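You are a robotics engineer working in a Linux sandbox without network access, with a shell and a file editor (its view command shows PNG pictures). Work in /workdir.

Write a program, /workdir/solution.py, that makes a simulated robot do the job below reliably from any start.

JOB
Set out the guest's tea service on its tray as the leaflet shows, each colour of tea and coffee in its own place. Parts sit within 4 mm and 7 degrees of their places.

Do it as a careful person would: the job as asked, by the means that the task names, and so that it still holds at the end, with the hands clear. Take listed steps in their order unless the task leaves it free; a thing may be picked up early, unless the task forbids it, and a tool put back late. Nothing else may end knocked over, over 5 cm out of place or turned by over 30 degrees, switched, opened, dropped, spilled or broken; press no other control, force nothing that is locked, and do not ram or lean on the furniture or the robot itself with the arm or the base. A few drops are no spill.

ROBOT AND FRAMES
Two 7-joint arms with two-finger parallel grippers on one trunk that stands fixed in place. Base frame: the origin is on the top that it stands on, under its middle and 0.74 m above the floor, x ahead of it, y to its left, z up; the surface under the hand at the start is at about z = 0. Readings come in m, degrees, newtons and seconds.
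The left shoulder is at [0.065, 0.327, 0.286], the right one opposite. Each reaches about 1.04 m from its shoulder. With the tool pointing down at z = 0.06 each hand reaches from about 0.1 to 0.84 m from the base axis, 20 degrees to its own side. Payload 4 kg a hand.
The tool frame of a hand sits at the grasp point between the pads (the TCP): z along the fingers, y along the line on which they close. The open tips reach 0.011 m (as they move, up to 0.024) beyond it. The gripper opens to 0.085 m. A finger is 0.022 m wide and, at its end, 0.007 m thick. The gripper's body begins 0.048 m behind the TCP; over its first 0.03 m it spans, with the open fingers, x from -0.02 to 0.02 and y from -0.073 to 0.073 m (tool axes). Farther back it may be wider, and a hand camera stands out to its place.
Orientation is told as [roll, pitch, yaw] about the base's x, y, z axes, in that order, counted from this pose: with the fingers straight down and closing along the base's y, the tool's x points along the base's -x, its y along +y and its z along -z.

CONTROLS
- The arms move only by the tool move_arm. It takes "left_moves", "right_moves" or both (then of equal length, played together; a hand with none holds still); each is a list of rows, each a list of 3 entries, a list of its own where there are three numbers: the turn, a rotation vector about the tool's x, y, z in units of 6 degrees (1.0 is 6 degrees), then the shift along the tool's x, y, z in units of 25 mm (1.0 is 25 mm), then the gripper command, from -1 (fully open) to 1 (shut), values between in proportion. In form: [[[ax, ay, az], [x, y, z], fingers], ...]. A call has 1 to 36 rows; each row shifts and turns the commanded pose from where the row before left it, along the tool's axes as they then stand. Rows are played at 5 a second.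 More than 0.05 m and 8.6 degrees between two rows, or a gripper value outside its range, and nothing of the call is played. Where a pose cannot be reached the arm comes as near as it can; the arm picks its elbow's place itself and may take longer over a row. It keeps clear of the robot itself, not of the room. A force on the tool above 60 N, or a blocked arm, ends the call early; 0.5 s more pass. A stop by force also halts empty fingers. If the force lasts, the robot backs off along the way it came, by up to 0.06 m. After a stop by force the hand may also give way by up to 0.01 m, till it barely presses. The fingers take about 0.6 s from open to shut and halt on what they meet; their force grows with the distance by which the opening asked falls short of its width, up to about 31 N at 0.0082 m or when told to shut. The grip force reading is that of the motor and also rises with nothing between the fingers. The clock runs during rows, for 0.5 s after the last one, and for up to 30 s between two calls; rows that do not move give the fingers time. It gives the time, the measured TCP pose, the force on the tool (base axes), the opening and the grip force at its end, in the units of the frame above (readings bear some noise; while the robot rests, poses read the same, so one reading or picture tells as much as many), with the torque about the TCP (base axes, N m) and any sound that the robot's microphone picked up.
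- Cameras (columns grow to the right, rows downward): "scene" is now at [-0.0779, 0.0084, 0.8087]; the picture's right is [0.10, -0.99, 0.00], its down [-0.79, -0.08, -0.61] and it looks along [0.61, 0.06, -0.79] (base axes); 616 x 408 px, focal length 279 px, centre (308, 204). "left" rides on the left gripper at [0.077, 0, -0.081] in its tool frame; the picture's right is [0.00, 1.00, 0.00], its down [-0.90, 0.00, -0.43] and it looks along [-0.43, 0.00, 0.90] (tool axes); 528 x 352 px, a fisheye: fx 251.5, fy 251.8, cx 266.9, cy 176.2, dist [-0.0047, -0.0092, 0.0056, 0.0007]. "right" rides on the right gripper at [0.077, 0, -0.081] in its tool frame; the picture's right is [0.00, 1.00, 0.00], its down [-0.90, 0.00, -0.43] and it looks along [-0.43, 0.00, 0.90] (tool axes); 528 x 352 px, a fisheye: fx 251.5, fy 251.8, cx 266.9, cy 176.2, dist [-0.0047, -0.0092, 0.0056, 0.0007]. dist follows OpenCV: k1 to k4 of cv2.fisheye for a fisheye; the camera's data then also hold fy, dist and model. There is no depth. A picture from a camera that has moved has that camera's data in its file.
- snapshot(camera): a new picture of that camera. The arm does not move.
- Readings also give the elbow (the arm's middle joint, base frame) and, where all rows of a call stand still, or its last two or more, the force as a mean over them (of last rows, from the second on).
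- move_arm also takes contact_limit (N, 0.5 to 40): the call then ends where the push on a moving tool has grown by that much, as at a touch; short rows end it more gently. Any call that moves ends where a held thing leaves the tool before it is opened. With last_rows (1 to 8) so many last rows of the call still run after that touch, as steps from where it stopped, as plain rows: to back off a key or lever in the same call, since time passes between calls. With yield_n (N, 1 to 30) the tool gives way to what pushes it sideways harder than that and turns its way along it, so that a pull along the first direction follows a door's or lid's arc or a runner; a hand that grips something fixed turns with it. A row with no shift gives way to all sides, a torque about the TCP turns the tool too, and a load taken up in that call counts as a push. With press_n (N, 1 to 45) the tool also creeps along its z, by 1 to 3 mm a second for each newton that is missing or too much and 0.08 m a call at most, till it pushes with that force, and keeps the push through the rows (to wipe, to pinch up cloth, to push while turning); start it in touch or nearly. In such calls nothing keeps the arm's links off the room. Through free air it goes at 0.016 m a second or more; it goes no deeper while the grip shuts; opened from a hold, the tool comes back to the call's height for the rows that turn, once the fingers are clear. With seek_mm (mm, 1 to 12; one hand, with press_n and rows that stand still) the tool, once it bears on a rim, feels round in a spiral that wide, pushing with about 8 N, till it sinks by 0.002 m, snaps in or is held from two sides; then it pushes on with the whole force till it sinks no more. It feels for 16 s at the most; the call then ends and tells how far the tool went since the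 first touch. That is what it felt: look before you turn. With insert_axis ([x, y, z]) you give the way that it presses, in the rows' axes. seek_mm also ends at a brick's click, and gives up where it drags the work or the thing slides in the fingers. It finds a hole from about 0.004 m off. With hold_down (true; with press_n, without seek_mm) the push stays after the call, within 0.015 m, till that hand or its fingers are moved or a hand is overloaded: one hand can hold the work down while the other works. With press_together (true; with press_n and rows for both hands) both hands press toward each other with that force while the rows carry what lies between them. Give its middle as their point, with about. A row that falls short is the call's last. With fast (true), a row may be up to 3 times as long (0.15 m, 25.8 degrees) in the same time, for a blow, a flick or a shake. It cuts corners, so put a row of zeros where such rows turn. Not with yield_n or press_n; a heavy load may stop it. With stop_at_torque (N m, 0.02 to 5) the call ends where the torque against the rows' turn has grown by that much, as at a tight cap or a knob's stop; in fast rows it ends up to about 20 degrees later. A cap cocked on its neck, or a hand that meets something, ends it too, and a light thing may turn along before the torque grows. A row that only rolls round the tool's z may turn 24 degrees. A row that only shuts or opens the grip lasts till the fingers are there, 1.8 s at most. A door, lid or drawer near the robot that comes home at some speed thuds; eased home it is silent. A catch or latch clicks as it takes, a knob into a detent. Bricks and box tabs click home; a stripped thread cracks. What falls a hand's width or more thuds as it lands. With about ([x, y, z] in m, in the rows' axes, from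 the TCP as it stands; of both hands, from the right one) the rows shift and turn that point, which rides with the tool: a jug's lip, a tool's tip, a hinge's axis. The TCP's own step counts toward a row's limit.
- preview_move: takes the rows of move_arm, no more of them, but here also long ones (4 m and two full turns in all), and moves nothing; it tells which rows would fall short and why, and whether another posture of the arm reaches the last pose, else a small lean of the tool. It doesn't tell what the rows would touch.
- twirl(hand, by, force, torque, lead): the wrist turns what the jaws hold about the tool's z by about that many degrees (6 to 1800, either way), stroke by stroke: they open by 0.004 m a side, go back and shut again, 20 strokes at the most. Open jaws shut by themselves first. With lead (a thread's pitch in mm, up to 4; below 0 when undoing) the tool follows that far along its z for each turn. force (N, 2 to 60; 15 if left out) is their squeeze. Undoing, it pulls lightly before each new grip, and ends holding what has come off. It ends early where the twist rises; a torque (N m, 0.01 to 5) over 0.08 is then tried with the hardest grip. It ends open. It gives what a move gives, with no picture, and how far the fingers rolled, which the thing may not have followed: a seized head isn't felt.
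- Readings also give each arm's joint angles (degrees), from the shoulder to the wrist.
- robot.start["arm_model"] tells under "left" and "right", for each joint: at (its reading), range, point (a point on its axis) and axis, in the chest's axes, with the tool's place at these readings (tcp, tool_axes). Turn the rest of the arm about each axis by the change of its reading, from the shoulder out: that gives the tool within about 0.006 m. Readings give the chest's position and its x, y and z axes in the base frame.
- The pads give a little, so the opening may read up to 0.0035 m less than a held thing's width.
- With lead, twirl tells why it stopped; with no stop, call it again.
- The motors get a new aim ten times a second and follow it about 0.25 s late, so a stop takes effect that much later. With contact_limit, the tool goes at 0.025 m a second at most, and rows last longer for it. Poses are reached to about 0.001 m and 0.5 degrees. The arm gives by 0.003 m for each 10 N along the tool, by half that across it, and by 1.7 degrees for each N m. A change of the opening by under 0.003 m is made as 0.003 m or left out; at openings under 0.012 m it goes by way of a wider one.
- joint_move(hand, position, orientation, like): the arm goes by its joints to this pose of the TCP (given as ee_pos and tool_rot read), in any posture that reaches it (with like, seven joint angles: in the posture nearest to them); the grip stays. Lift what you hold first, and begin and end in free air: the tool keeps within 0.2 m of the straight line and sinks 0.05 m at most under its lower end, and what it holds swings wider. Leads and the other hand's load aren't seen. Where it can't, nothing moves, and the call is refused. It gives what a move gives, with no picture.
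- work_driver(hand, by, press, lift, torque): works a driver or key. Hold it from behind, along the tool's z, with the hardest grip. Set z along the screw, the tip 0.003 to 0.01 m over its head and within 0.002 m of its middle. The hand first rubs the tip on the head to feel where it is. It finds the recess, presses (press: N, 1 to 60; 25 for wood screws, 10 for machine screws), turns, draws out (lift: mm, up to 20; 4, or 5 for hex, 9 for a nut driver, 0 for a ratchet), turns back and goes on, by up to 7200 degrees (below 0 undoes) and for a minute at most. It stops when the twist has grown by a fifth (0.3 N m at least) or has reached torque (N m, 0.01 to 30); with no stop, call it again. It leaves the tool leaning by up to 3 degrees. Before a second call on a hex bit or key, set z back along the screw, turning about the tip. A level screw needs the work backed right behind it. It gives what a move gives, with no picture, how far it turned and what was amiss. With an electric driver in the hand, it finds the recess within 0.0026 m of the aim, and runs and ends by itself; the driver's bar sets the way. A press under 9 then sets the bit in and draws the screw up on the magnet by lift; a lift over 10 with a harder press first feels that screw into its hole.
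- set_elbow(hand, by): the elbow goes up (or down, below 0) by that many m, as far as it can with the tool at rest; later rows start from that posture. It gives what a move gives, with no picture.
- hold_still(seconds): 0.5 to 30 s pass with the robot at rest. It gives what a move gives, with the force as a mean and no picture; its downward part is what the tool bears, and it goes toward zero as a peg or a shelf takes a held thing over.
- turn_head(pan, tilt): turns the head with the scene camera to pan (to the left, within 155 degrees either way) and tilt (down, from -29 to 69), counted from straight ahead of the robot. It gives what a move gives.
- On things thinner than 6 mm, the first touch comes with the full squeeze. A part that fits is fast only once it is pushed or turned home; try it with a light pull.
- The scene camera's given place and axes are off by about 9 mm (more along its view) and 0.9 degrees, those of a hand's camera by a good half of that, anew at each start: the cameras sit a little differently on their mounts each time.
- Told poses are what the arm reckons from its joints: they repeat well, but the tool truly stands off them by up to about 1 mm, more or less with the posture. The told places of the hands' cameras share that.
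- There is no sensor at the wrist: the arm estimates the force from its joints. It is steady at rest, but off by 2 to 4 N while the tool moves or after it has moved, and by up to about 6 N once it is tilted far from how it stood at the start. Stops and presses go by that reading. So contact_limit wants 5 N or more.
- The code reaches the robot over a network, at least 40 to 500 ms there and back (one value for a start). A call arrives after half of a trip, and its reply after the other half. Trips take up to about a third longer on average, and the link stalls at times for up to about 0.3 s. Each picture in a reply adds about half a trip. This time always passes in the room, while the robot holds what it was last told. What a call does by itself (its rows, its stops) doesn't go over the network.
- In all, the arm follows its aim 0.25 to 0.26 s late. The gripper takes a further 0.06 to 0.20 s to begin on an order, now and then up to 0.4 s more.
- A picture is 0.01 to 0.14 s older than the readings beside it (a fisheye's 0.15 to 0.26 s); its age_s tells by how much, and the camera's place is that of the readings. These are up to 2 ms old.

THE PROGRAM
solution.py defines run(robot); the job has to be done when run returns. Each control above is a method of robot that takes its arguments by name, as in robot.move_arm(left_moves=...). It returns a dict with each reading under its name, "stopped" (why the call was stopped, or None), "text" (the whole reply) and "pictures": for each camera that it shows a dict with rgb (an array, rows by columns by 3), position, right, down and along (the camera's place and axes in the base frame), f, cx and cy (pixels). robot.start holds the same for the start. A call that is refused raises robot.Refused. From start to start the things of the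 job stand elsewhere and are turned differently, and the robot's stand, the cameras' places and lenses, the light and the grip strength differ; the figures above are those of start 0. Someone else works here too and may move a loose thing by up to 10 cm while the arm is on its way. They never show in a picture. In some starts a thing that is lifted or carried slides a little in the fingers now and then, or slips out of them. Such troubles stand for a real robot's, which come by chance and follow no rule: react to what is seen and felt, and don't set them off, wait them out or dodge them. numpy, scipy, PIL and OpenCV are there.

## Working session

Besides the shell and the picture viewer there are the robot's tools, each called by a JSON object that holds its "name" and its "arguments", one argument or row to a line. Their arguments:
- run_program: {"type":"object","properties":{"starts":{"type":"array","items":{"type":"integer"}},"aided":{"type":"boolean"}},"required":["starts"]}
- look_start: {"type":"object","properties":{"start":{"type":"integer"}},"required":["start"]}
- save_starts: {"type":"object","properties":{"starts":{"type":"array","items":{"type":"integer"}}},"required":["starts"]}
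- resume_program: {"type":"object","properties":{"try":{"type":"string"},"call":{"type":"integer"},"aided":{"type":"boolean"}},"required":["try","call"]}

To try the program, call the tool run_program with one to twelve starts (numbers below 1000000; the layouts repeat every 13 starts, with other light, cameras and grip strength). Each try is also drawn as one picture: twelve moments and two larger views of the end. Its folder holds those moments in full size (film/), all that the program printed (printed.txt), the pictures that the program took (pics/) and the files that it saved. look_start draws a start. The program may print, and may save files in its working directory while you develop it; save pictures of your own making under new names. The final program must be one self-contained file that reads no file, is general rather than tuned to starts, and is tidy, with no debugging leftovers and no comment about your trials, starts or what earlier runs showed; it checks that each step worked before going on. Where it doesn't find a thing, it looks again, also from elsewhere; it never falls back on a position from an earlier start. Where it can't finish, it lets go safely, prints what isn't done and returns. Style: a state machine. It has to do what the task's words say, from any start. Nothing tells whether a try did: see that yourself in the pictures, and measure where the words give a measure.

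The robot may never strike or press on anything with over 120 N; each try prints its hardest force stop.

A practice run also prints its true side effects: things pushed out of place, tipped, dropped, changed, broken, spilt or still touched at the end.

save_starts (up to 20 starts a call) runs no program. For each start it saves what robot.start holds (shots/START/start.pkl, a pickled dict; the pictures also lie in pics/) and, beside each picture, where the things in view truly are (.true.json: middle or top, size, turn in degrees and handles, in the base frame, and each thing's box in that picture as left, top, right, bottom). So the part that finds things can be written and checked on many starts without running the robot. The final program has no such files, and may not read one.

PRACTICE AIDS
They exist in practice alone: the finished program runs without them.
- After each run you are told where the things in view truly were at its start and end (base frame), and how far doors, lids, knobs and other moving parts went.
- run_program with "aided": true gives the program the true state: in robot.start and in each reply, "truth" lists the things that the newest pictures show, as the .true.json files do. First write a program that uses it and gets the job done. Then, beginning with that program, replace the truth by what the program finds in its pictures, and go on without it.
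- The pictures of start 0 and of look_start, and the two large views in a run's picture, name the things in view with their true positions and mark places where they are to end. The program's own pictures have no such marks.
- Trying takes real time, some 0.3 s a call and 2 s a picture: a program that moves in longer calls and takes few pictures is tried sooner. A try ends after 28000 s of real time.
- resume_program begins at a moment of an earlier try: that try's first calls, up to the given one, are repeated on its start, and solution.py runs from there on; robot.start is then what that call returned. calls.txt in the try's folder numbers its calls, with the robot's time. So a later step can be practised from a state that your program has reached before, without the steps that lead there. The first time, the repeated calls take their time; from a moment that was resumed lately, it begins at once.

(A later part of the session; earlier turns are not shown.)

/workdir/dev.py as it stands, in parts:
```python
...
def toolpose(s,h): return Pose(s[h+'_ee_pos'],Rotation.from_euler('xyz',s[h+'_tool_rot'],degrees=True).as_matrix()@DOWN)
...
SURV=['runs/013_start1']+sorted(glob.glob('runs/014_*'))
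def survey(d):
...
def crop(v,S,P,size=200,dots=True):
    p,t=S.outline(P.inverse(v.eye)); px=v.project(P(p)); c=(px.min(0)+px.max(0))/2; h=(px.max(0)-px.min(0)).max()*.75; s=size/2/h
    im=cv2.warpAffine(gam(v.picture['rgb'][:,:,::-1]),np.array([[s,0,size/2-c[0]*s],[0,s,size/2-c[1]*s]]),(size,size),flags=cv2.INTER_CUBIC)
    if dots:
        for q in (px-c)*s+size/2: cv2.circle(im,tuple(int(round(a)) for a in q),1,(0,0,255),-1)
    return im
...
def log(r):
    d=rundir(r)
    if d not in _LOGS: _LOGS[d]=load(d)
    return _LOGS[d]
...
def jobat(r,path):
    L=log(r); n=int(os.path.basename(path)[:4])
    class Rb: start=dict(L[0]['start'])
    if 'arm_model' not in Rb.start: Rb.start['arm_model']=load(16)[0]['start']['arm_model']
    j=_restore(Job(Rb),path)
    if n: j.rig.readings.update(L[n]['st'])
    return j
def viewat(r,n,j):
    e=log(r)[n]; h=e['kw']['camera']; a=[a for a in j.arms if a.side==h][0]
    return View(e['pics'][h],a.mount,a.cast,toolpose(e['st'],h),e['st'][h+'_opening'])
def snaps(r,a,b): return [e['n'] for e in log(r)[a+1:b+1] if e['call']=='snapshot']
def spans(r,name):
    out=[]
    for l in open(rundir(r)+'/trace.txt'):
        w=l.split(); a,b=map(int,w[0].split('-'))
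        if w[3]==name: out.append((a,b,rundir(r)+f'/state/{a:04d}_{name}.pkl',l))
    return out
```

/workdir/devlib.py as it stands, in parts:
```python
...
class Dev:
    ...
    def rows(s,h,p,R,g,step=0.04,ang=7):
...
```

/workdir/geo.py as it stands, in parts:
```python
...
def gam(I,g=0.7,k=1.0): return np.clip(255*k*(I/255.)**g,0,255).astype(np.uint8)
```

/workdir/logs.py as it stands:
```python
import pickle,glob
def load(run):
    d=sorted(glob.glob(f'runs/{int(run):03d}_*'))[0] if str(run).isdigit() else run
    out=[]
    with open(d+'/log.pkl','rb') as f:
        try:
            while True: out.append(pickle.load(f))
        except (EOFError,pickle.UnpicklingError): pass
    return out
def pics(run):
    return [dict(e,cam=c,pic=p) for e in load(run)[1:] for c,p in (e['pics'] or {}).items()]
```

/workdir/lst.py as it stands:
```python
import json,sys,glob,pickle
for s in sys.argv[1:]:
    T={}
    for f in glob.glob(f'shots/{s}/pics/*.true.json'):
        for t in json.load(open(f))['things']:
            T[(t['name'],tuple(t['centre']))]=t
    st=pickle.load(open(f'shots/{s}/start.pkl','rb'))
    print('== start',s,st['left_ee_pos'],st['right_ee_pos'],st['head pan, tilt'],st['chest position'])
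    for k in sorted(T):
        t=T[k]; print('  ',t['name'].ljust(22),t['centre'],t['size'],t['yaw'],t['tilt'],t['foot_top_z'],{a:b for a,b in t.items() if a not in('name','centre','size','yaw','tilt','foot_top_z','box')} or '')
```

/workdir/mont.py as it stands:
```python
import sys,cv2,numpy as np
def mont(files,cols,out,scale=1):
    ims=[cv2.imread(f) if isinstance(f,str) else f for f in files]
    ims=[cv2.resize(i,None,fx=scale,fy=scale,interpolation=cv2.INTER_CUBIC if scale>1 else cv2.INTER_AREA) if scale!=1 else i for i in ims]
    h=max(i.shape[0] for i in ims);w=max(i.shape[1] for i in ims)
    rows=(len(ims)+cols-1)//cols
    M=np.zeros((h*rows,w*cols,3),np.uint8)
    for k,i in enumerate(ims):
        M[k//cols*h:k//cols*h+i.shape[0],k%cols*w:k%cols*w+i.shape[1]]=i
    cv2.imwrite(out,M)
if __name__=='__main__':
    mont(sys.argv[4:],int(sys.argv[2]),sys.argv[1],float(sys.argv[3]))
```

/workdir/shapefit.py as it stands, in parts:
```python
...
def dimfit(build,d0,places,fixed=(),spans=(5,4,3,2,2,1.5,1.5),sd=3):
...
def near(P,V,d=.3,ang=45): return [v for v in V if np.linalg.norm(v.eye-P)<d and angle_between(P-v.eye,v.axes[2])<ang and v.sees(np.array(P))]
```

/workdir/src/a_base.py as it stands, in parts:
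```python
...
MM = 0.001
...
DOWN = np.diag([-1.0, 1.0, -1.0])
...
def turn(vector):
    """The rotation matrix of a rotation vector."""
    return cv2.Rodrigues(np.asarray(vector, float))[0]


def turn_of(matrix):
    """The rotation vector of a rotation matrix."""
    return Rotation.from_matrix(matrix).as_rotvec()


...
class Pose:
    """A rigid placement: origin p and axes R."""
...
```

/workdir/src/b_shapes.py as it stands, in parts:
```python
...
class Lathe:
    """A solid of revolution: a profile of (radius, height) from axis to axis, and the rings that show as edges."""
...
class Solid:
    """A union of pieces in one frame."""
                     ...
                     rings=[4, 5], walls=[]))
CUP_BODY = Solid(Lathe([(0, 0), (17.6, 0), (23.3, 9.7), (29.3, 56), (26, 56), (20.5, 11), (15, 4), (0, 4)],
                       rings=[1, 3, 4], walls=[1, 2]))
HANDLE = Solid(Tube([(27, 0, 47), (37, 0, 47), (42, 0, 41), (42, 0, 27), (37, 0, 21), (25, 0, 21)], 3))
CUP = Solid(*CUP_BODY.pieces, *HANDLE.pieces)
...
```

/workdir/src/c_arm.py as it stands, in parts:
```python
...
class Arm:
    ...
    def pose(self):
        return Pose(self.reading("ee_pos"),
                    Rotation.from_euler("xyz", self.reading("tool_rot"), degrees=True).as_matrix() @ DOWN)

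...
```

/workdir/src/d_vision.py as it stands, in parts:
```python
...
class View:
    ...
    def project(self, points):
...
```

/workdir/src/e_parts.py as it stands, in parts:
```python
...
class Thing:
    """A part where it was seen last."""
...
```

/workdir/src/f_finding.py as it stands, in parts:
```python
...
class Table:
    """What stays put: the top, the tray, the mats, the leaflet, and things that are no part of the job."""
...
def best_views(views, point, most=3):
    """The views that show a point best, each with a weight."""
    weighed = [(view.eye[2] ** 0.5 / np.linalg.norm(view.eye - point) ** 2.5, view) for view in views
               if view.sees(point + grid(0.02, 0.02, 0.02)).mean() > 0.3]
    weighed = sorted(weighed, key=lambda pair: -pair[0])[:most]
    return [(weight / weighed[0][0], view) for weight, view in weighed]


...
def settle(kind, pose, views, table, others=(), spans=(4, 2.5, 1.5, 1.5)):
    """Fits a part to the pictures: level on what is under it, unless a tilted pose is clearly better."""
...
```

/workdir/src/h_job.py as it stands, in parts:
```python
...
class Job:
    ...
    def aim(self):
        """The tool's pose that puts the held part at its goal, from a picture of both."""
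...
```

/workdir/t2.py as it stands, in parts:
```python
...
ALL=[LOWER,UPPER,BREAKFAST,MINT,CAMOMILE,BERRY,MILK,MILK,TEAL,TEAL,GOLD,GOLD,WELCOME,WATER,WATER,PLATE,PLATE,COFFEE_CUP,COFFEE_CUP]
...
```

```bash
cd /workdir && cat dev.sh build.sh devser.py devwrap.py dev.py calls.py seats.py; cat runs/016*/trace.txt | head -150; ls runs
```

```text
#!/bin/bash
cd /workdir; ./build.sh devser.py "$@" devwrap.py && python -c "import solution" && echo built
#!/bin/bash
cat src/*.py "$@" > solution.py

# ---- dev state (de)serialisation
import pickle as _pk, os as _os
_NAMED={id(v):k for k,v in list(globals().items()) if isinstance(v,(Kind,Solid,Hold))}
def _flat(o,memo):
    if id(o) in _NAMED: return ('@name',_NAMED[id(o)])
    if isinstance(o,Place): return ('@place',LEAFLET_STEPS.index(o))
    if isinstance(o,Arm): return ('@arm',o.side)
    if isinstance(o,State): return ('@state',o.name)
    if isinstance(o,(Rig,View,Table)): return None
    if isinstance(o,Counter): return ('@counter',[(_flat(k,memo),v) for k,v in o.items()])
    if isinstance(o,dict): return ('@dict',[(_flat(k,memo),_flat(v,memo)) for k,v in o.items()])
    if isinstance(o,(list,tuple,set)): return ('@'+type(o).__name__,[_flat(x,memo) for x in o])
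    if type(o).__name__ in globals() and hasattr(o,'__dict__'):
        if id(o) in memo: return ('@ref',id(o))
        memo[id(o)]=o; return ('@obj',type(o).__name__,id(o),{k:_flat(v,memo) for k,v in o.__dict__.items()})
    return o
def _un(o,memo,arms):
    if not isinstance(o,tuple): return o
    u=lambda x:_un(x,memo,arms); t=o[0]
    if t=='@name': return globals()[o[1]]
    if t=='@place': return LEAFLET_STEPS[o[1]]
    if t=='@arm': return arms[o[1]]
    if t=='@state': return State[o[1]]
    if t=='@counter': return Counter({u(k):v for k,v in o[1]})
    if t=='@dict': return {u(k):u(v) for k,v in o[1]}
    if t in('@list','@tuple','@set'): return {'@list':list,'@tuple':tuple,'@set':set}[t](u(x) for x in o[1])
    if t=='@ref': return memo[o[1]]
    c=globals()[o[1]]; x=memo[o[2]]=c.__new__(c); x.__dict__.update({k:u(v) for k,v in o[3].items()}); return x
def _save(job,name):
    _os.makedirs('state',exist_ok=True); memo={}
    d=dict(job={k:_flat(v,memo) for k,v in job.__dict__.items()},arms={a.side:(a.mount,a.cast,a.asked) for a in job.arms},
           table=job.table and {k:_flat(v,memo) for k,v in job.table.__dict__.items() if k!='cells'})
    import gzip
    with gzip.open(f'state/{REC.n:04d}_{name}.pkl','wb',1) as f: _pk.dump(d,f)
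def _restore(job,path):
    import gzip
    d=_pk.load(gzip.open(path,'rb')); arms={a.side:a for a in job.arms}; memo={}; rig=job.rig
    for k,v in d['job'].items(): setattr(job,k,_un(v,memo,arms))
    job.rig=rig
    for s,v in d['arms'].items(): arms[s].mount,arms[s].cast,arms[s].asked=v
    if d['table']:
        t=job.table=Table.__new__(Table); t.__dict__.update({k:_un(v,memo,arms) for k,v in d['table'].items()})
        t.cells=t.frame(np.array(list(np.ndindex(*t.size,1)))*CELL)
    return job

# ---- dev wrapper
import pickle as _pk, time as _tm, traceback as _tb
class _Rec:
    def __init__(s,r):
        s.r=r; s.start=r.start; s.Refused=r.Refused; s.log=[]; s.st=dict(r.start); s.tag=''; s.n=0; s.f=open('log.pkl','wb')
        _pk.dump(dict(start=r.start),s.f)
    def __getattr__(s,name):
        def f(**kw):
            rep=getattr(s.r,name)(**kw); s.n+=1; s.st.update(rep)
            pics=rep.get('pictures') if name=='snapshot' else None
            _pk.dump(dict(n=s.n,call=name,kw=kw,tag=s.tag,pics=pics,stopped=rep.get('stopped'),text=rep.get('text'),st={k:v for k,v in s.st.items() if k not in('pictures','arm_model','text')}),s.f); s.f.flush()
            return rep
        return f
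def _wrap(name):
    f=getattr(Job,name)
    def g(self,*a,**k):
        pl=self.plan; REC.tag=name+(':'+pl.thing.kind.name if pl else ''); n0=REC.n; t0=_tm.process_time()
        _save(self,name); out='!'
        try:
            r=f(self,*a,**k); out=r.name; return r
        except Trouble as t: out='TROUBLE '+str(t); raise
        finally:
            pl=self.plan; x=''
            if name=='choose' and pl and out=='APPROACH': x=f'{pl.thing.kind.name} {pl.arm.side} cost {pl.cost:.1f} at {pl.thing.middle.round(3)} tilt {pl.thing.pose.tilt:.0f} lean {angle_between((pl.thing.pose@pl.grip).R[:,2],-EZ):.0f},{angle_between((pl.goal@pl.grip).R[:,2],-EZ):.0f} {"" if pl.place else "STAGE"}'
            if name in('survey','search'): x=str([k.name for k in self.missing()])
            with open('trace.txt','a') as o: o.write(f'{n0}-{REC.n} t{REC.st["clock"]:.0f} cpu{_tm.process_time()-t0:.0f} {name} -> {out} {x}\n')
    setattr(Job,name,g)
for _s in State:
    if _s is not State.DONE: _wrap(_s.name.lower())
_run=run
def run(robot):
    global REC
    np.set_printoptions(precision=4,suppress=True,linewidth=200)
    REC=_Rec(robot); t=_tm.time()
    try: _run(REC)
    finally: print('real s',round(_tm.time()-t),'cpu',round(_tm.process_time()),'calls',REC.n,'clock',REC.st['clock'])
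import pickle,sys,glob,os,json,time
exec(''.join(open(f).read() for f in sorted(glob.glob('src/*.py'))))
from logs import pics,load
from mont import mont
from geo import gam,hit
np.set_printoptions(precision=4,suppress=True,linewidth=200)
def toolpose(s,h): return Pose(s[h+'_ee_pos'],Rotation.from_euler('xyz',s[h+'_tool_rot'],degrees=True).as_matrix()@DOWN)
def mk(e,M=None):
    h=e['cam']; s=e['st']; v=View(e['pic'],np.zeros(6) if M is None else M[h],np.zeros(2),toolpose(s,h),s[h+'_opening']); v.tag=e['tag']; v.hand=h; v.n=e['n']; return v
SURV=['runs/013_start1']+sorted(glob.glob('runs/014_*'))
def survey(d):
    "views, tray, truth of a survey run"
    P=[p for p in pics(d) if p['call']=='snapshot']
    T={}
    for e in load(d)[1:]:
        for t in e['st'].get('truth') or []: T[(t['name'],tuple(t['centre']))]=t
    c=d+'/cal.pkl'
    if not os.path.exists(c):
        t=[t for t in T.values() if t['name']=='tea tray'][0]; M={}; TR={}
        for h in('right','left'):
            V=[mk(p) for p in P if p['cam']==h]; m,f=calibrate(V,level(*t['centre'][:2],0,t['yaw']-90)); M[h]=m; TR[h]=(f.pose.p,f.pose.R)
            print(d,h,round(f.support,2),((f.pose.p[:2]-t['centre'][:2])/MM).round(1),round(f.pose.yaw,2),m/MM)
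        pickle.dump((M,TR),open(c,'wb'))
    M,TR=pickle.load(open(c,'rb'))
    V=[mk(p,M) for p in P]; tray=Pose(*TR['left'])
    for h in M:
        c=colour_cast([v for v in V if v.hand==h and v.tag=='cal'],tray)
        for v in V:
            if v.hand==h: v.cast=c
    return V,tray,list(T.values())
def draw(v,items,scale=2,g=.7):
    I=cv2.resize(gam(v.picture['rgb'][:,:,::-1],g),None,fx=scale,fy=scale,interpolation=cv2.INTER_CUBIC)
    for S,P,*name in items:
        p,_=visible_outline(S,P,v)
        for q in (v.project(P(S.middle))[None] if 0 else v.project(p)): cv2.circle(I,tuple(((q+.5)*scale-.5).round().astype(int).tolist()),1,(0,0,255),-1)
        if name and len(p): cv2.putText(I,name[0],tuple((v.project(p).max(0)*scale).astype(int).tolist()),0,.4,(0,0,0))
    return I
def crop(v,S,P,size=200,dots=True):
    p,t=S.outline(P.inverse(v.eye)); px=v.project(P(p)); c=(px.min(0)+px.max(0))/2; h=(px.max(0)-px.min(0)).max()*.75; s=size/2/h
    im=cv2.warpAffine(gam(v.picture['rgb'][:,:,::-1]),np.array([[s,0,size/2-c[0]*s],[0,s,size/2-c[1]*s]]),(size,size),flags=cv2.INTER_CUBIC)
    if dots:
        for q in (px-c)*s+size/2: cv2.circle(im,tuple(int(round(a)) for a in q),1,(0,0,255),-1)
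    return im
exec(open('devser.py').read())
def rundir(r): return sorted(glob.glob(f'runs/{int(r):03d}_*'))[0] if str(r).isdigit() else ('runs/'+r if not r.startswith('runs/') else r)
_LOGS={}
def log(r):
    d=rundir(r)
    if d not in _LOGS: _LOGS[d]=load(d)
    return _LOGS[d]
def states(r,name=''): return [(int(os.path.basename(f)[:4]),os.path.basename(f)[5:-4],f) for f in sorted(glob.glob(rundir(r)+f'/state/*{name}.pkl'))]
def jobat(r,path):
    L=log(r); n=int(os.path.basename(path)[:4])
    class Rb: start=dict(L[0]['start'])
    if 'arm_model' not in Rb.start: Rb.start['arm_model']=load(16)[0]['start']['arm_model']
    j=_restore(Job(Rb),path)
    if n: j.rig.readings.update(L[n]['st'])
    return j
def viewat(r,n,j):
    e=log(r)[n]; h=e['kw']['camera']; a=[a for a in j.arms if a.side==h][0]
    return View(e['pics'][h],a.mount,a.cast,toolpose(e['st'],h),e['st'][h+'_opening'])
def snaps(r,a,b): return [e['n'] for e in log(r)[a+1:b+1] if e['call']=='snapshot']
def spans(r,name):
    out=[]
    for l in open(rundir(r)+'/trace.txt'):
        w=l.split(); a,b=map(int,w[0].split('-'))
        if w[3]==name: out.append((a,b,rundir(r)+f'/state/{a:04d}_{name}.pkl',l))
    return out
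import sys,re
from logs import *
L=load(sys.argv[1]); a=int(sys.argv[2]); b=int(sys.argv[3]) if len(sys.argv)>3 else 10**6
for e in L[1:]:
    if a<=e['n']<=b:
        kw=e['kw']; h=kw.get('hand') or kw.get('camera') or('left' if 'left_moves' in kw else 'right'); s=e['st']
        if e['call']=='snapshot': print(e['n'],'snap',h,e['tag']); continue
        if h=='scene': continue
        extra=[l for l in e['text'].split('\n') if not re.match(r'(clock|left_|right_|chest|head pan|.*joints allow)',l)]
        print(e['n'],e['call'][:5],h[0],len(kw.get(h+'_moves',[])),{k:v for k,v in kw.items() if k not in(h+'_moves','hand','position','orientation','like')} or '',s['clock'],s[h+'_ee_pos'],s[h+'_tool_rot'],'o',s[h+'_opening'],s[h+'_gripper_force'],'F',s[h+'_contact_force'],[round(q) for q in s[h+'_joint angles']] if len(sys.argv)>4 else '',e['stopped'] or '',' '.join(extra)[:300])
from dev import *
r=sys.argv[1]; L=log(r)
for (a,b,f,l) in spans(r,'seat'):
    j=jobat(r,f); h=j.arm.side; pl=j.plan; nom=pl.goal@j.held.inverse; o=''
    for e in L[a+1:b+1]:
        if 'contact_limit' in e['kw'] or 'press_n' in e['kw']:
            P=toolpose(e['st'],h); o+=f" | {((P.p-nom.p)/MM).round(1)} {(e['stopped'] or '')[:12]} F{np.round(e['st'][h+'_contact_force'],0)}"
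    print(a,pl.thing.kind.name[:8].ljust(8),'o',L[a]['st'][h+'_opening'],L[a]['st'][h+'_gripper_force'],o)
0-5 t18 cpu2 find_tray -> SURVEY 
5-32 t86 cpu29 survey -> CHOOSE []
32-32 t86 cpu0 choose -> APPROACH lower divider left cost 0.1 at [0.418 0.323 0.025] tilt 0 lean 0,0 
32-38 t124 cpu0 approach -> GRASP 
38-48 t137 cpu0 grasp -> CARRY 
48-50 t143 cpu0 carry -> SEAT 
50-61 t160 cpu0 seat -> RELEASE 
61-66 t166 cpu0 release -> CHOOSE 
66-66 t166 cpu0 choose -> APPROACH upper divider left cost 0.3 at [0.478 0.324 0.029] tilt 0 lean 0,0 
66-73 t183 cpu1 approach -> GRASP 
73-83 t195 cpu0 grasp -> CARRY 
83-85 t201 cpu0 carry -> SEAT 
85-91 t213 cpu0 seat -> RELEASE 
91-96 t219 cpu0 release -> CHOOSE 
96-96 t219 cpu0 choose -> APPROACH breakfast tea left cost 0.3 at [0.547 0.363 0.034] tilt 0 lean 0,0 
96-103 t234 cpu0 approach -> GRASP 
103-113 t247 cpu0 grasp -> CARRY 
113-115 t253 cpu0 carry -> SEAT 
115-122 t268 cpu0 seat -> RELEASE 
122-127 t274 cpu0 release -> CHOOSE 
127-127 t274 cpu0 choose -> APPROACH mint tea left cost 0.2 at [0.463 0.462 0.034] tilt 0 lean 0,0 
127-134 t284 cpu0 approach -> GRASP 
134-144 t297 cpu0 grasp -> CARRY 
144-146 t303 cpu0 carry -> SEAT 
146-153 t318 cpu0 seat -> RELEASE 
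153-158 t324 cpu0 release -> CHOOSE 
158-158 t324 cpu1 choose -> APPROACH camomile tea left cost 1.1 at [0.547 0.291 0.034] tilt 0 lean 0,0 
158-165 t336 cpu0 approach -> GRASP 
165-175 t348 cpu0 grasp -> CARRY 
175-177 t354 cpu0 carry -> SEAT 
177-184 t368 cpu0 seat -> RELEASE 
184-189 t374 cpu0 release -> CHOOSE 
189-189 t374 cpu1 choose -> APPROACH berry tea left cost 3.5 at [0.548 0.435 0.034] tilt 0 lean 0,0 
189-196 t385 cpu0 approach -> GRASP 
196-206 t398 cpu0 grasp -> CARRY 
206-208 t404 cpu0 carry -> SEAT 
208-215 t418 cpu0 seat -> RELEASE 
215-220 t424 cpu0 release -> CHOOSE 
220-220 t424 cpu1 choose -> APPROACH milk pot left cost 0.0 at [0.624 0.456 0.022] tilt 0 lean 0,0 
220-227 t435 cpu0 approach -> GRASP 
227-237 t447 cpu0 grasp -> CARRY 
237-239 t454 cpu0 carry -> SEAT 
239-245 t462 cpu0 seat -> RELEASE 
245-250 t469 cpu0 release -> CHOOSE 
250-250 t469 cpu4 choose -> APPROACH milk pot left cost 2.3 at [0.706 0.166 0.013] tilt 0 lean 0,0 
250-257 t483 cpu0 approach -> GRASP 
257-267 t495 cpu0 grasp -> CARRY 
267-269 t501 cpu0 carry -> SEAT 
269-275 t509 cpu0 seat -> RELEASE 
275-280 t516 cpu0 release -> CHOOSE 
280-280 t516 cpu1 choose -> APPROACH teal capsule left cost 0.4 at [0.62  0.3   0.023] tilt 0 lean 0,0 
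280-287 t526 cpu0 approach -> GRASP 
287-297 t539 cpu0 grasp -> CARRY 
297-299 t544 cpu0 carry -> SEAT 
299-305 t553 cpu0 seat -> RELEASE 
305-310 t559 cpu0 release -> CHOOSE 
310-310 t559 cpu1 choose -> APPROACH teal capsule left cost 0.5 at [0.736 0.279 0.014] tilt 0 lean 0,0 
310-317 t571 cpu0 approach -> GRASP 
317-327 t583 cpu0 grasp -> CARRY 
327-329 t589 cpu0 carry -> SEAT 
329-335 t597 cpu0 seat -> RELEASE 
335-340 t604 cpu0 release -> CHOOSE 
340-340 t604 cpu1 choose -> APPROACH gold capsule left cost 0.5 at [0.699 0.491 0.014] tilt 0 lean 0,0 
340-347 t616 cpu0 approach -> GRASP 
347-357 t629 cpu0 grasp -> CARRY 
357-359 t636 cpu0 carry -> SEAT 
359-362 t641 cpu0 seat -> RELEASE 
362-367 t647 cpu0 release -> CHOOSE 
367-367 t647 cpu0 choose -> APPROACH gold capsule left cost 0.5 at [0.613 0.363 0.023] tilt 0 lean 0,0 
367-373 t657 cpu0 approach -> CHOOSE 
373-373 t657 cpu0 choose -> SEARCH 
373-380 t680 cpu0 search -> CHOOSE []
380-380 t680 cpu0 choose -> APPROACH gold capsule left cost 0.5 at [0.617 0.42  0.023] tilt 0 lean 0,0 
380-386 t689 cpu0 approach -> GRASP 
386-396 t702 cpu0 grasp -> CARRY 
396-398 t707 cpu0 carry -> SEAT 
398-404 t715 cpu0 seat -> RELEASE 
404-409 t722 cpu0 release -> CHOOSE 
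409-409 t722 cpu1 choose -> APPROACH water bottle left cost 0.0 at [ 0.519 -0.169  0.075] tilt 0 lean 0,0 
409-416 t732 cpu0 approach -> GRASP 
416-426 t745 cpu0 grasp -> CARRY 
426-428 t752 cpu0 carry -> SEAT 
428-434 t762 cpu0 seat -> RELEASE 
434-439 t768 cpu0 release -> CHOOSE 
439-439 t768 cpu0 choose -> APPROACH water bottle left cost 0.0 at [ 0.42  -0.177  0.075] tilt 0 lean 0,0 
439-445 t776 cpu0 approach -> GRASP 
445-455 t789 cpu0 grasp -> CARRY 
455-457 t797 cpu0 carry -> SEAT 
457-463 t807 cpu0 seat -> RELEASE 
463-468 t813 cpu0 release -> CHOOSE 
468-468 t813 cpu0 choose -> APPROACH welcome card left cost 0.4 at [ 0.584 -0.175  0.052] tilt 0 lean 10,10 
468-474 t822 cpu0 approach -> GRASP 
474-484 t835 cpu0 grasp -> CARRY 
484-486 t843 cpu0 carry -> SEAT 
486-492 t853 cpu0 seat -> RELEASE 
492-497 t860 cpu0 release -> CHOOSE 
497-497 t860 cpu1 choose -> APPROACH saucer right cost 1.7 at [ 0.45  -0.298  0.019] tilt 0 lean 0,0 
497-505 t875 cpu0 approach -> GRASP 
505-516 t890 cpu0 grasp -> CARRY 
516-518 t896 cpu0 carry -> SEAT 
518-524 t904 cpu0 seat -> RELEASE 
524-529 t910 cpu0 release -> CHOOSE 
529-529 t910 cpu0 choose -> APPROACH saucer right cost 1.2 at [ 0.576 -0.29   0.019] tilt 0 lean 0,0 
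529-536 t920 cpu0 approach -> GRASP 
536-547 t935 cpu0 grasp -> CARRY 
547-549 t943 cpu0 carry -> SEAT 
549-555 t951 cpu0 seat -> RELEASE 
555-560 t957 cpu0 release -> CHOOSE 
560-560 t957 cpu1 choose -> APPROACH cup right cost 0.1 at [ 0.672 -0.189  0.041] tilt 3 lean 3,0 
560-567 t969 cpu0 approach -> GRASP 
567-577 t982 cpu0 grasp -> CARRY 
577-579 t988 cpu0 carry -> SEAT 
579-585 t996 cpu0 seat -> RELEASE 
585-590 t1002 cpu0 release -> CHOOSE 
590-590 t1002 cpu0 choose -> APPROACH cup right cost 0.6 at [ 0.695 -0.302  0.037] tilt 0 lean 0,0 
590-597 t1019 cpu0 approach -> GRASP 
597-607 t1031 cpu0 grasp -> CARRY 
607-609 t1039 cpu0 carry -> SEAT 
609-615 t1048 cpu0 seat -> RELEASE 
615-620 t1054 cpu0 release -> CHOOSE 
620-620 t1054 cpu0 choose -> INSPECT 
620-626 t1071 cpu0 inspect -> FINISH 
626-627 t1075 cpu0 finish -> DONE 
002_start1
003_start0
004_start0
005_start0
006_start0
007_start0
008_start0
009_start0
010_start0
011_start0
012_start1
012_start10
012_start2
013_start1
014_start13
014_start15
014_start17
014_start18
014_start19
014_start21
014_start22
014_start23
014_start24
014_start25
015_start0
016_start0
```

```bash
cd /workdir && cat > t9.py <<'E'
from dev import *
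L=log(sys.argv[1]); aim={}; rows=[]
for e in L[1:]:
    kw=e['kw']
    if e['call']=='joint_move':
        h=kw['hand']; aim[h]=Pose(kw['position'],Rotation.from_euler('xyz',kw['orientation'],degrees=True).as_matrix()@DOWN); kind='joint'
    elif e['call']=='move_arm':
        h='left' if 'left_moves' in kw else 'right'
        if h not in aim: continue
        for r in kw[h+'_moves']: aim[h]=aim[h]@Pose(np.array(r[1])*.025,turn(np.radians(np.array(r[0])*6)))
        last=kw[h+'_moves'][-1]; kind=('contact' if 'contact_limit' in kw else 'rest' if not np.any(last[1]) else 'norest')
    else: continue
    P=toolpose(e['st'],h)
    if e['stopped']: aim[h]=P; kind='stopped'; print(e['n'],e['stopped'],e['st'][h+'_contact_force'])
    rows.append((kind,e['n'],np.linalg.norm(P.p-aim[h].p)/MM,np.degrees(np.linalg.norm(turn_of(P.R.T@aim[h].R)))))
for k in('joint','rest','norest','contact'):
    a=np.array([r[1:] for r in rows if r[0]==k]); print(k,len(a),np.percentile(a[:,1],[50,90,99,100]).round(2),np.percentile(a[:,2],[50,90,99,100]).round(2),a[np.argsort(-a[:,1])[:6],0])
E
python t9.py 16; cat t5.py t7.py t8.py t3.py
```

```text
56 stopped in row 9 (left hand): the force on the tool changed by as much as was asked; the commanded pose now lies on the row's line, as far along as the tool got [1.3, 0.3, -0.5]
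61 stopped in row 29 (left hand): the force on the tool changed by as much as was asked; the commanded pose now lies on the row's line, as far along as the tool got [-0.8, -0.9, 0.5]
91 stopped in row 32 (left hand): the force on the tool changed by as much as was asked; the commanded pose now lies on the row's line, as far along as the tool got [-0.7, -1.8, 0.4]
122 stopped in row 11 (left hand): the force on the tool changed by as much as was asked; the commanded pose now lies on the row's line, as far along as the tool got [-0.1, 0.2, -0.3]
153 stopped in row 13 (left hand): the force on the tool changed by as much as was asked; the commanded pose now lies on the row's line, as far along as the tool got [0.4, 0.4, 1.3]
275 stopped in row 15 (left hand): the force on the tool changed by as much as was asked; the commanded pose now lies on the row's line, as far along as the tool got [1.4, -0.3, 1.6]
335 stopped in row 15 (left hand): the force on the tool changed by as much as was asked; the commanded pose now lies on the row's line, as far along as the tool got [-0.4, -1.0, 0.6]
434 stopped in row 25 (left hand): the force on the tool changed by as much as was asked; the commanded pose now lies on the row's line, as far along as the tool got [0.7, -0.5, -1.7]
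463 stopped in row 25 (left hand): the force on the tool changed by as much as was asked; the commanded pose now lies on the row's line, as far along as the tool got [0.5, -0.1, -1.8]
524 stopped in row 15 (right hand): the force on the tool changed by as much as was asked; the commanded pose now lies on the row's line, as far along as the tool got [0.6, 0.2, 2.2]
555 stopped in row 15 (right hand): the force on the tool changed by as much as was asked; the commanded pose now lies on the row's line, as far along as the tool got [-1.3, 0.8, 2.1]
585 stopped in row 17 (right hand): the force on the tool changed by as much as was asked; the commanded pose now lies on the row's line, as far along as the tool got [1.0, 2.7, 2.0]
615 stopped in row 18 (right hand): the force on the tool changed by as much as was asked; the commanded pose now lies on the row's line, as far along as the tool got [-0.9, 2.7, 3.5]
joint 44 [0.54 0.79 1.14 1.24] [0.28 0.35 0.41 0.42] [ 29. 440.  16.  14. 622. 531.]
rest 325 [0.62 1.12 1.61 2.53] [0.23 0.37 0.47 0.51] [246. 553. 185. 188. 552. 551.]
norest 94 [0.64 1.27 1.73 1.78] [0.2  0.39 0.51 0.51] [311. 187. 186. 248. 218. 308.]
contact 32 [0.65 1.41 2.35 2.61] [0.28 0.44 0.5  0.51] [245. 362. 184. 404. 183. 543.]
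from dev import *
r=sys.argv[1]; ims=[]; sel=[int(x) for x in sys.argv[2:]]
for i,(a,b,f,l) in enumerate(spans(r,'seat')):
    if sel and i not in sel: continue
    j=jobat(r,f); v=viewat(r,snaps(r,a,b)[0],j); k=j.plan.thing.kind; P=v.tool@j.held
    I=draw(v,[(k.solid,P)],2,.75)
    ims.append(cv2.resize(I[200:704,230:830],None,fx=.66,fy=.66,interpolation=cv2.INTER_AREA))
mont(ims,4,'v/a.png')
from dev import *
r=sys.argv[1]
for (a,b,f,l),(a2,b2,f2,l2) in zip(spans(r,'seat'),spans(r,'release')):
    j=jobat(r,f); v=viewat(r,snaps(r,a,b)[0],j); k=j.plan.thing.kind; P=v.tool@j.held
    c=unit(v.tool.R[:,1]*[1,1,0]); axes=np.c_[np.cross(c,EZ),c,EZ]; sp=2*(k.fold==1)
    d=lambda F,P0,A:np.r_[(F.pose(k.solid.middle)-P0(k.solid.middle))@A/MM,np.degrees(turn_of(F.pose.R@P0.R.T))@A].round(1)
    f1=align(k.solid,P,[v],(1.5,.5,0,0,0,sp),(5,3,1.5,1.5),axes=axes); f2_=align(k.solid,P,[v],(4,.5,4,0,8,sp),(5,3,1.5,1.5,1.5),axes=axes)
    s=f"{k.name[:7]:7} hand {d(f1,P,axes)[:2]} {f1.support:.2f} {edge_fits(k.solid,f1.pose,v).mean():.2f} free {d(f2_,P,axes)[[0,2,4]]} {f2_.support:.2f} {edge_fits(k.solid,f2_.pose,v).mean():.2f}"
    j=jobat(r,f2); v=viewat(r,snaps(r,a2,b2)[0],j); pl=j.plan; G=pl.goal.at_height(pl.place.at[2]*MM-(2*MM if pl.place.at[2]==9 else 0)); ot=j.around(G.p,but=pl.thing)+[(TRAY.box,j.tray)]
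    tr=align(TRAY,j.tray,[v],(3,3,0,0,0,.1),(5,3,1.5,1.5),ot[:-1]+[(k.solid,G)],pivot=G.p,focus=G.p); G=tr.pose@j.tray.inverse@G
    f1=align(k.solid,G,[v],(3,3,0,0,0,3*(k.fold>0)),(5,3,1.5,1.5),ot); f3=align(k.solid,f1.pose,[v],(3,3,3,6,6,3*(k.fold>0)),(3,1.5,1.5),ot)
    print(s,f"| tray {((tr.pose.p-j.tray.p)[:2]/MM).round(1)} {tr.support:.2f} seat {d(f1,G,np.eye(3))[[0,1,5]]} {merit(k,f1.pose,[v],ot):.2f} free {d(f3,G,np.eye(3))[2:5]} {merit(k,f3.pose,[v],ot):.2f}")
from dev import *
r=16; ims=[]
for (a,b,f,l),(a1,b1,f1,l1),(a2,b2,f2,l2) in list(zip(spans(r,'approach'),spans(r,'grasp')[:11]+[None]+spans(r,'grasp')[11:],spans(r,'release')[:11]+[None]+spans(r,'release')[11:]))[-2:]:
    j=jobat(r,f1); P=j.plan.thing.pose; print(P.p,P.yaw,P.tilt,j.plan.thing.middle)
    for n in snaps(r,a,b)+snaps(r,a1,b1): ims.append(crop(viewat(r,n,j),CUP,P,390))
    j=jobat(r,f2); ims.append(crop(viewat(r,snaps(r,a2,b2)[0],j),CUP,j.plan.goal,390))
mont(ims,4,'v/a.png')
from dev import *
from t2 import ALL
def clutter(tb,views,centre,shapes):
    cells=tb.cells[(tb.top&~tb.under([(TRAY,tb.tray),*tb.mats],6*MM)&~tb.behind_leaflet).ravel()]
    cells=cells[np.linalg.norm((cells-centre)[:,:2],axis=1)<.14]
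    heights=np.arange(.02,.13,CELL)
    pts=(cells[:,None]+heights[:,None]*EZ).reshape(-1,3)
    total=np.zeros(len(pts),complex); n=np.zeros(len(pts))
    for _,v in best_views(views,centre+EZ*.04,6):
        px=v.project(pts); at=v.cells(px)
        flow=v.flow[at]@[1,1j]; normal=np.sqrt(flow); normal=np.c_[normal.real,normal.imag]
        g=((v.project(pts+1e-4*EX)-px)*normal).sum(1)+1j*((v.project(pts+1e-4*EY)-px)*normal).sum(1)
        seen=~v.blocked[at]
        total+=seen*np.abs(flow)*np.exp(2j*np.angle(g)); n+=seen
    s=np.abs(total)/(n+.7)
    return pts,s,n
ims=[]
for i in (0,8,10,3):
    d=SURV[i]
    V,tray,T=survey(d); F=[Thing(ALL[i],Pose(p,R)) for i,p,R in pickle.load(open(d+'/found.pkl','rb'))]
    tb=Table(tray,[v for v in V if v.tag!='cal']); tb.top=ndimage.binary_dilation(tb.top,iterations=5)
    t=time.time(); pts,s,n=clutter(tb,V,tray([.17,-.46,0]),[]); print(time.time()-t,np.bincount(n.astype(int)),np.percentile(s,[90,99,99.9]))
    for th in(.45,.55):
        H=np.zeros(tb.size); k=s>th; np.maximum.at(H,tb.index(pts[k]),pts[k,2])
        I=cv2.applyColorMap((H/.13*255).astype(np.uint8),cv2.COLORMAP_JET); I[H==0]=0
        I[tb.under([f.shape for f in F],0)&(H==0)]=90
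        a,b=tb.index(tray([.17,-.46,0])); ims.append(cv2.resize(I[a-50:a+42,b-48:b+48][::-1,::-1],None,fx=4,fy=4,interpolation=cv2.INTER_NEAREST))
mont(ims,4,'v/a.png')
```

```bash
cd /workdir && cat shapefit.py | head -60; cat t2.py t4.py; python lst.py 1 | head -40
```

```text
import pickle,sys
src=''.join(open('src/'+f).read() for f in('a_base.py','b_shapes.py','c_arm.py','d_vision.py')); exec(src)
from logs import pics
from mont import mont
from geo import gam
M={'left':np.array([-0.2,-0.8,7.8,3.6,-4.1,0.1])*MM,'right':np.array([2.9,1.8,-5.3,6.8,-3.9,-0.2])*MM}
def mk(e):
    h=e['cam']; s=e['st']; return View(e['pic'],M[h],Pose(s[h+'_ee_pos'],Rotation.from_euler('xyz',s[h+'_tool_rot'],degrees=True).as_matrix()@DOWN),s[h+'_opening'])
V6=[mk(e) for e in pickle.load(open('runs/006_start0/log.pkl','rb'))]; V9=[mk(e) for e in pics(9)]
def dimfit(build,d0,places,fixed=(),spans=(5,4,3,2,2,1.5,1.5),sd=3):
    # places: list of (x,y,z,yaw,views)
    names=[k for k in d0 if k not in fixed]; nv=sum(len(p[4]) for p in places)
    x=np.r_[[d0[k] for k in names],np.zeros(3*len(places)+2*nv)]; x0=x.copy(); n=len(names)
    def parts(x):
        S=build(**{**d0,**dict(zip(names,x))}); j=n+3*len(places)
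        for i,p in enumerate(places):
            a=x[n+3*i:][:3]
            for v in p[4]:
                yield S,level(p[0]+(a[0]+x[j])*MM,p[1]+(a[1]+x[j+1])*MM,p[2],p[3]+a[2]),v; j+=2
    for sp in spans:
        obs=[]
        for S,P,v in parts(x):
            eye=P.inverse(v.eye); p,t=S.edges(eye); vis=~S.hides(p,eye); px,nn,g=v.trace(P(p),t@P.R.T)
            off,ok=v.nearest_edges(px,nn,sp); obs.append((P(p),g,off,ok&vis))
        r=np.concatenate([o[2][o[3]] for o in obs]); J=[]
        for k in range(len(x)):
            y=x.copy(); y[k]+=1e-4; col=[]
            for (S,P,v),(p,g,off,ok) in zip(parts(y),obs):
                q=P(S.edges(P.inverse(v.eye))[0]); col.append(((q-p)*g).sum(1)[ok]/1e-4 if len(q)==len(p) else np.zeros(ok.sum()))
            J.append(np.concatenate(col))
        J=np.array(J).T; W=np.r_[np.full(n,.3/sd),np.full(3*len(places),.02),np.full(2*nv,1.5)]; dx=np.zeros(len(x))
        for _ in range(5):
            w=1/(1+((r-J@dx)/(sp/4))**2); dx=np.linalg.solve((J.T*w)@J+np.diag(W**2),(J.T*w)@r-W**2*(x-x0))
        x+=dx
    print({k:round(float(a),1) for k,a in zip(names,x)},x[n:n+3*len(places)].round(1),'med',np.median(abs(r)).round(2))
    I=[]
    for S,P,v in parts(x):
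        p,t=S.outline(P.inverse(v.eye)); px=v.project(P(p)); c=(px.min(0)+px.max(0))/2; h=(px.max(0)-px.min(0)).max()*.6; s=150/h
        im=cv2.warpAffine(gam(v.picture['rgb'][:,:,::-1]),np.array([[s,0,150-c[0]*s],[0,s,150-c[1]*s]]),(300,300),flags=cv2.INTER_CUBIC)
        for q in (px-c)*s+150: cv2.circle(im,tuple(int(round(a)) for a in q),1,(0,0,255),-1)
        I.append(im)
    return I
def near(P,V,d=.3,ang=45): return [v for v in V if np.linalg.norm(v.eye-P)<d and angle_between(P-v.eye,v.axes[2])<ang and v.sees(np.array(P))]
from dev import *
from multiprocessing import Pool
ALL=[LOWER,UPPER,BREAKFAST,MINT,CAMOMILE,BERRY,MILK,MILK,TEAL,TEAL,GOLD,GOLD,WELCOME,WATER,WATER,PLATE,PLATE,COFFEE_CUP,COFFEE_CUP]
def job(d):
    cv2.setNumThreads(1)
    V,tray,T=survey(d); t0=time.time(); o=''
    tb=Table(tray,[v for v in V if v.tag!='cal']); t1=time.time()
    F=detect(ALL,V,tb,[]); w=list(ALL)
    for f in F: w.remove(f.kind)
    tb.map_clutter(V,F)
    o+=f"{d[-7:]} {t1-t0:.1f}+{time.time()-t1:.1f}s missing {[k.name for k in w]} mats {[(m.pieces[0].half[:2]*2).round(3).tolist() for m,p in tb.mats]}\n"
    R=[]
    for f in F:
        t=min(T,key=lambda t:np.linalg.norm(f.middle-t['centre'])); e=np.linalg.norm(f.middle-t['centre'])/MM
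        R.append((f.kind.name,f.merit))
        if f.pose.tilt>0 or 3.5<e<20 or(e>=20 and f.kind not in(MILK,TEAL)) or (f.kind.fold and abs(wrap(f.pose.yaw-t['yaw'],360/f.kind.fold))>4): o+=f"    {f.kind.name} {f.middle.round(3)} tilt {f.pose.tilt:.0f} yaw {f.pose.yaw:.0f} m {f.merit:.2f}"+(f" | err {e:.1f} tilt {t['tilt']} yaw {t['yaw']}\n" if e<20 else "\n")
    false=[(g.kind.name,g.merit) for g in [] if not any(overlap(g,f) for f in F)]
    M=np.full(tb.size+(3,),40,np.uint8); M[tb.top]=(150,190,210); M[tb.under(tb.mats,0)]=(200,150,100); M[tb.under([(TRAY,tray)],0)]=(40,60,100); M[tb.behind_leaflet]=230; M[tb.index(tb.clutter)]=(0,0,255)
    M[tb.under([f.shape for f in F],0)]=(0,160,0)
    pickle.dump([(ALL.index(f.kind),f.pose.p,f.pose.R) for f in F],open(d+'/found.pkl','wb'))
    return o,R,false,M[::-1,::-1].copy()
if __name__=='__main__':
    with Pool(2) as p: res=p.map(job,[SURV[int(i)] for i in sys.argv[1:]] or SURV,1)
    print(''.join(r[0] for r in res))
    for n in dict.fromkeys(k.name for k in ALL):
        a=np.array([x[1] for r in res for x in r[1] if x[0]==n]); b=sorted([x[1] for r in res for x in r[2] if x[0]==n])[-3:]
        if len(a): print(n.ljust(14),np.percentile(a,[0,10,50]).round(2),'false',np.array(b).round(2).tolist())
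    mont([r[3] for r in res],3,'v/a.png')
from dev import *
from t2 import ALL
from multiprocessing import Pool
def job(d):
    cv2.setNumThreads(1)
    V,tray,T=survey(d); F=[Thing(ALL[i],Pose(p,R)) for i,p,R in pickle.load(open(d+'/found.pkl','rb'))]
    tb=Table(tray,[v for v in V if v.tag!='cal']); tb.map_clutter(V,F)
    class Rb: start=load(d)[0]['start']
    rig=Rig(Rb); arms=[Arm(rig,'left'),Arm(rig,'right')]; cur=arms[0]; S=[]; o=d[-7:]+' '
    for pl in LEAFLET_STEPS:
        t0=time.time(); best=None
        for th in [f for f in F if f.kind is pl.kind]:
            ob=Obstacles(tb.shapes+[f.shape for f in F+S if f is not th],tb.clutter)
            p=plan_move(th,[pl.on(tray)@t for t in th.kind.turns],pl,{a:0.5*(a is not cur) for a in arms},ob,best.cost if best else np.inf)
            best=p or best
        if best is None:
            o+=f'{pl.kind.name[:4]}:NONE({time.time()-t0:.0f}s) '; th=[f for f in F if f.kind is pl.kind][0]
        else:
            p=best; th=p.thing; cur=p.arm; a,b=th.pose@p.grip,p.goal@p.grip
            dr=(p.goal.p[2]/MM-pl.at[2])
            o+=f"{pl.kind.name[:4]}:{p.arm.side[0]}{p.cost:.1f}"+(f"/L{angle_between(a.R[:,2],-EZ):.0f},{angle_between(b.R[:,2],-EZ):.0f}" if max(lean_cost(a.R),lean_cost(b.R))>.02 else '')+(f"/d{dr:.0f}" if dr>.5 else '')+(f"/g{(p.taking-th.kind.hold.width)/2:.0f}" if p.taking-th.kind.hold.width<9 else '')+(f"({time.time()-t0:.0f}s) " if time.time()-t0>3 else ' ')
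        F.remove(th); S.append(Thing(th.kind,pl.on(tray)))
    return o
if __name__=='__main__':
    with Pool(2) as p: print('\n'.join(p.map(job,[SURV[int(i)] for i in sys.argv[1:]] or SURV,1)))
== start 1 [0.4132, 0.6289, 0.2788] [0.373, 0.0502, 0.325] [22.2, 53.3] [0.0001, 0.0002, 0.2857]
   berry tea carton       [0.467, 0.769, 0.034] [0.038, 0.038, 0.05] -88.0 0 [0.009, 0.059] 
   breakfast tea carton   [0.548, 0.663, 0.034] [0.038, 0.038, 0.05] 90.0 0 [0.009, 0.059] 
   camomile tea carton    [0.551, 0.598, 0.034] [0.038, 0.038, 0.05] 120.0 0 [0.009, 0.059] 
   coffee capsule         [0.613, 0.663, 0.023] [0.036, 0.036, 0.028] 90.0 0 [0.009, 0.037] 
   coffee capsule         [0.712, 0.53, 0.014] [0.036, 0.036, 0.028] -158.0 0 [0.0, 0.028] 
   coffee cup             [0.679, -0.079, 0.026] [0.074, 0.057, 0.056] -30.0 86 [-0.004, 0.056] 
   coffee cup             [0.723, 0.21, 0.028] [0.074, 0.057, 0.056] 77.0 0 [0.0, 0.056] 
   lower divider          [0.42, 0.623, 0.025] [0.097, 0.003, 0.032] 90.0 0 [0.009, 0.041] 
   mint tea carton        [0.485, 0.711, 0.034] [0.038, 0.038, 0.05] 117.0 0 [0.009, 0.059] 
   saucer                 [0.448, 0.015, 0.019] [0.104, 0.104, 0.02] 90.0 0 [0.009, 0.029] 
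   saucer                 [0.574, 0.015, 0.019] [0.104, 0.104, 0.02] 90.0 0 [0.009, 0.029] 
   small water bottle     [0.245, 0.102, 0.066] [0.05, 0.05, 0.132] -69.0 0 [0.0, 0.132] 
   small water bottle     [0.51, 0.137, 0.075] [0.05, 0.05, 0.132] 90.0 0 [0.009, 0.141] 
   tea tray               [0.53, 0.365, 0.017] [0.34, 0.26, 0.034] 90.0 0 [0.0, 0.034] 
   upper divider          [0.48, 0.623, 0.029] [0.097, 0.003, 0.04] 90.0 0 [0.009, 0.049] 
   welcome card           [0.59, 0.132, 0.052] [0.06, 0.004, 0.085] 90.0 0 [0.009, 0.094] 
```

```bash
cd /workdir && cat > t10.py <<'E'
from dev import *
exec('def dimfit'+open('shapefit.py').read().split('def dimfit')[1])
r=16; places=[]
for (a,b,f,l),(a1,b1,f1,l1) in list(zip(spans(r,'approach')[-2:],spans(r,'grasp')[-2:])):
    j=jobat(r,f1); P=j.plan.thing.pose; V=[viewat(r,n,j) for n in snaps(r,a,b)+snaps(r,a1,b1)]
    V+=near(P.p,[viewat(r,n,j) for n in snaps(r,5,32)],.34,42)[:3]
    print(P.p,P.yaw,len(V)); places.append((*P.p[:2],0.009,P.yaw,V))
def build(r0,r1,z1,r2,h,r3):
    return Solid(Lathe([(0,0),(r0,0),(r1,z1),(r2,h),(r3,h),(20.5,11),(15,4),(0,4)],rings=[1,2,3,4],walls=[1,2]))
I=dimfit(build,dict(r0=17.6,r1=23.3,z1=9.7,r2=29.3,h=56,r3=26),places,fixed=('h',))
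mont(I,4,'v/a.png')
E
python t10.py
```

```text
[ 0.6717 -0.196   0.0108] 93.4038480247021 5
[ 0.7012 -0.2999  0.009 ] -146.77327124711974 4
{'r0': 17.6, 'r1': 26.4, 'z1': 15.2, 'r2': 29.4, 'r3': 26.2} [ 0.7  2.5 -0.  -0.1  0.1  0. ] med 0.23
```

View /workdir/v/a.png

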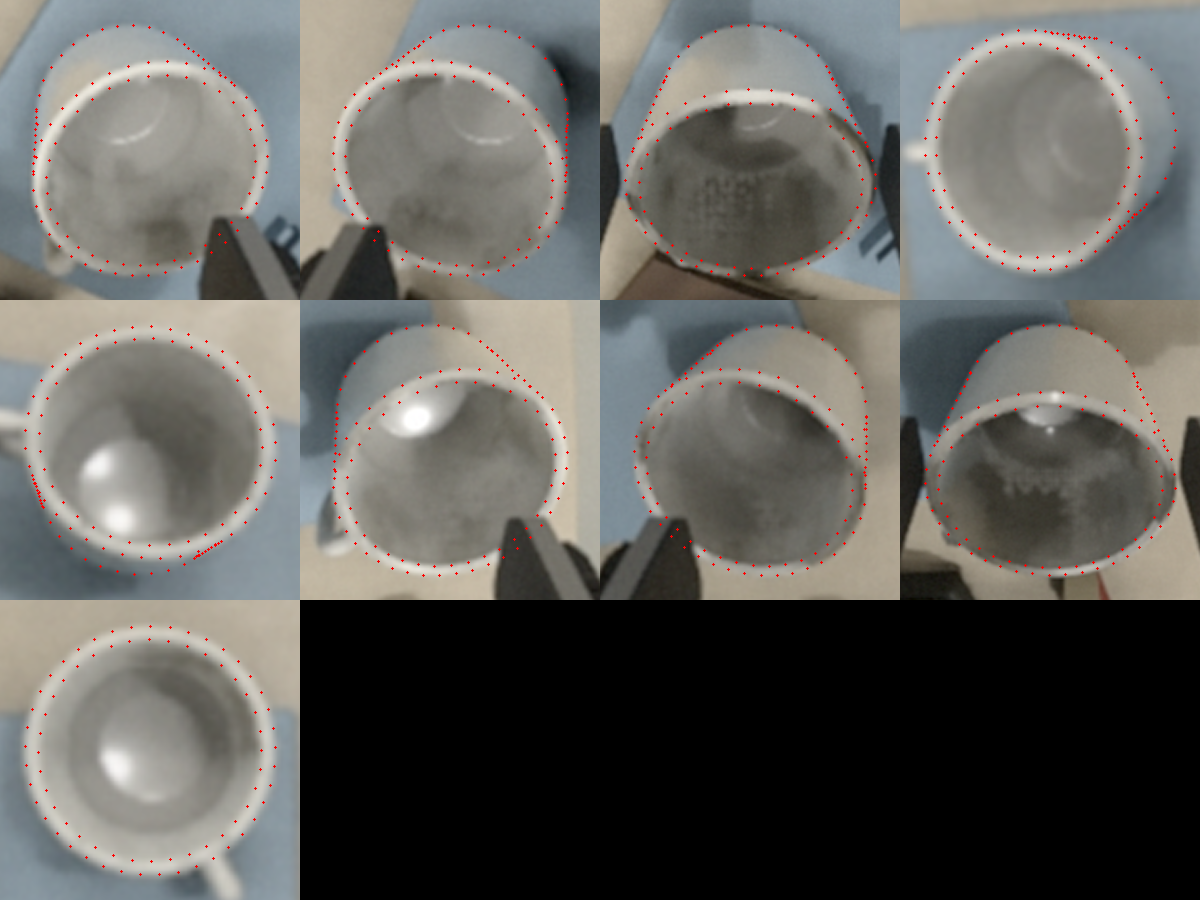

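```bash
cd /workdir && sed -i 's/CUP_BODY = Solid(Lathe(\[(0, 0), (17.6, 0), (23.3, 9.7), (29.3, 56), (26, 56), (20.5, 11), (15, 4), (0, 4)\],/CUP_BODY = Solid(Lathe([(0, 0), (17.6, 0), (26.3, 15), (29.2, 56), (26.1, 56), (23.3, 16), (15, 4), (0, 4)],/; s/rings=\[1, 3, 4\], walls=\[1, 2\]))/rings=[1, 2, 3, 4], walls=[1, 2]))/' src/b_shapes.py && cat > t11.py <<'E'
from dev import *
from t2 import ALL
ims=[]
for i in (0,8):
    d=SURV[i]; V,tray,T=survey(d); F=[Thing(ALL[i],Pose(p,R)) for i,p,R in pickle.load(open(d+'/found.pkl','rb'))]
    tb=Table(tray,[v for v in V if v.tag!='cal'])
    c=[f for f in F if f.pose.tilt>50][0]; s=settle(c.kind,c.pose,V,tb); print(s.middle,s.pose.tilt,s.merit,s.pose.R[:,0],s.pose.R[:,2],s.pose(CUP.skin)[:,2].min(),[t for t in T if np.linalg.norm(t['centre']-s.middle)<.02])
    vs=[v for _,v in best_views(V,s.middle,4)]
    ims+=[crop(v,CUP,s.pose,300) for v in vs]
    for v in vs:
        c=v.project(s.middle); ims.append(cv2.warpAffine(gam(v.picture['rgb'][:,:,::-1]),np.array([[1.3,0,150-c[0]*1.3],[0,1.3,150-c[1]*1.3]]),(300,300),flags=cv2.INTER_CUBIC))
mont(ims,4,'v/a.png')
E
python t11.py
```

```text
[ 0.678  -0.0788  0.0272] 85.94300951466971 0.4077141266921338 [ 0.8593 -0.5092 -0.048 ] [-0.5056 -0.8599  0.0707] 0.0004662597025843901 [{'name': 'coffee cup', 'centre': [0.679, -0.079, 0.026], 'size': [0.074, 0.057, 0.056], 'yaw': -30.0, 'tilt': 86, 'foot_top_z': [-0.004, 0.056]}]
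[0.7241 0.017  0.0244] 85.28796449798075 0.37538058797071044 [-0.6357 -0.3912 -0.6655] [ 0.4585 -0.8849  0.0821] -0.0004913305140627627 [{'name': 'coffee cup', 'centre': [0.725, 0.016, 0.022], 'size': [0.074, 0.057, 0.056], 'yaw': -148.0, 'tilt': 86, 'foot_top_z': [-0.024, 0.069]}]
```

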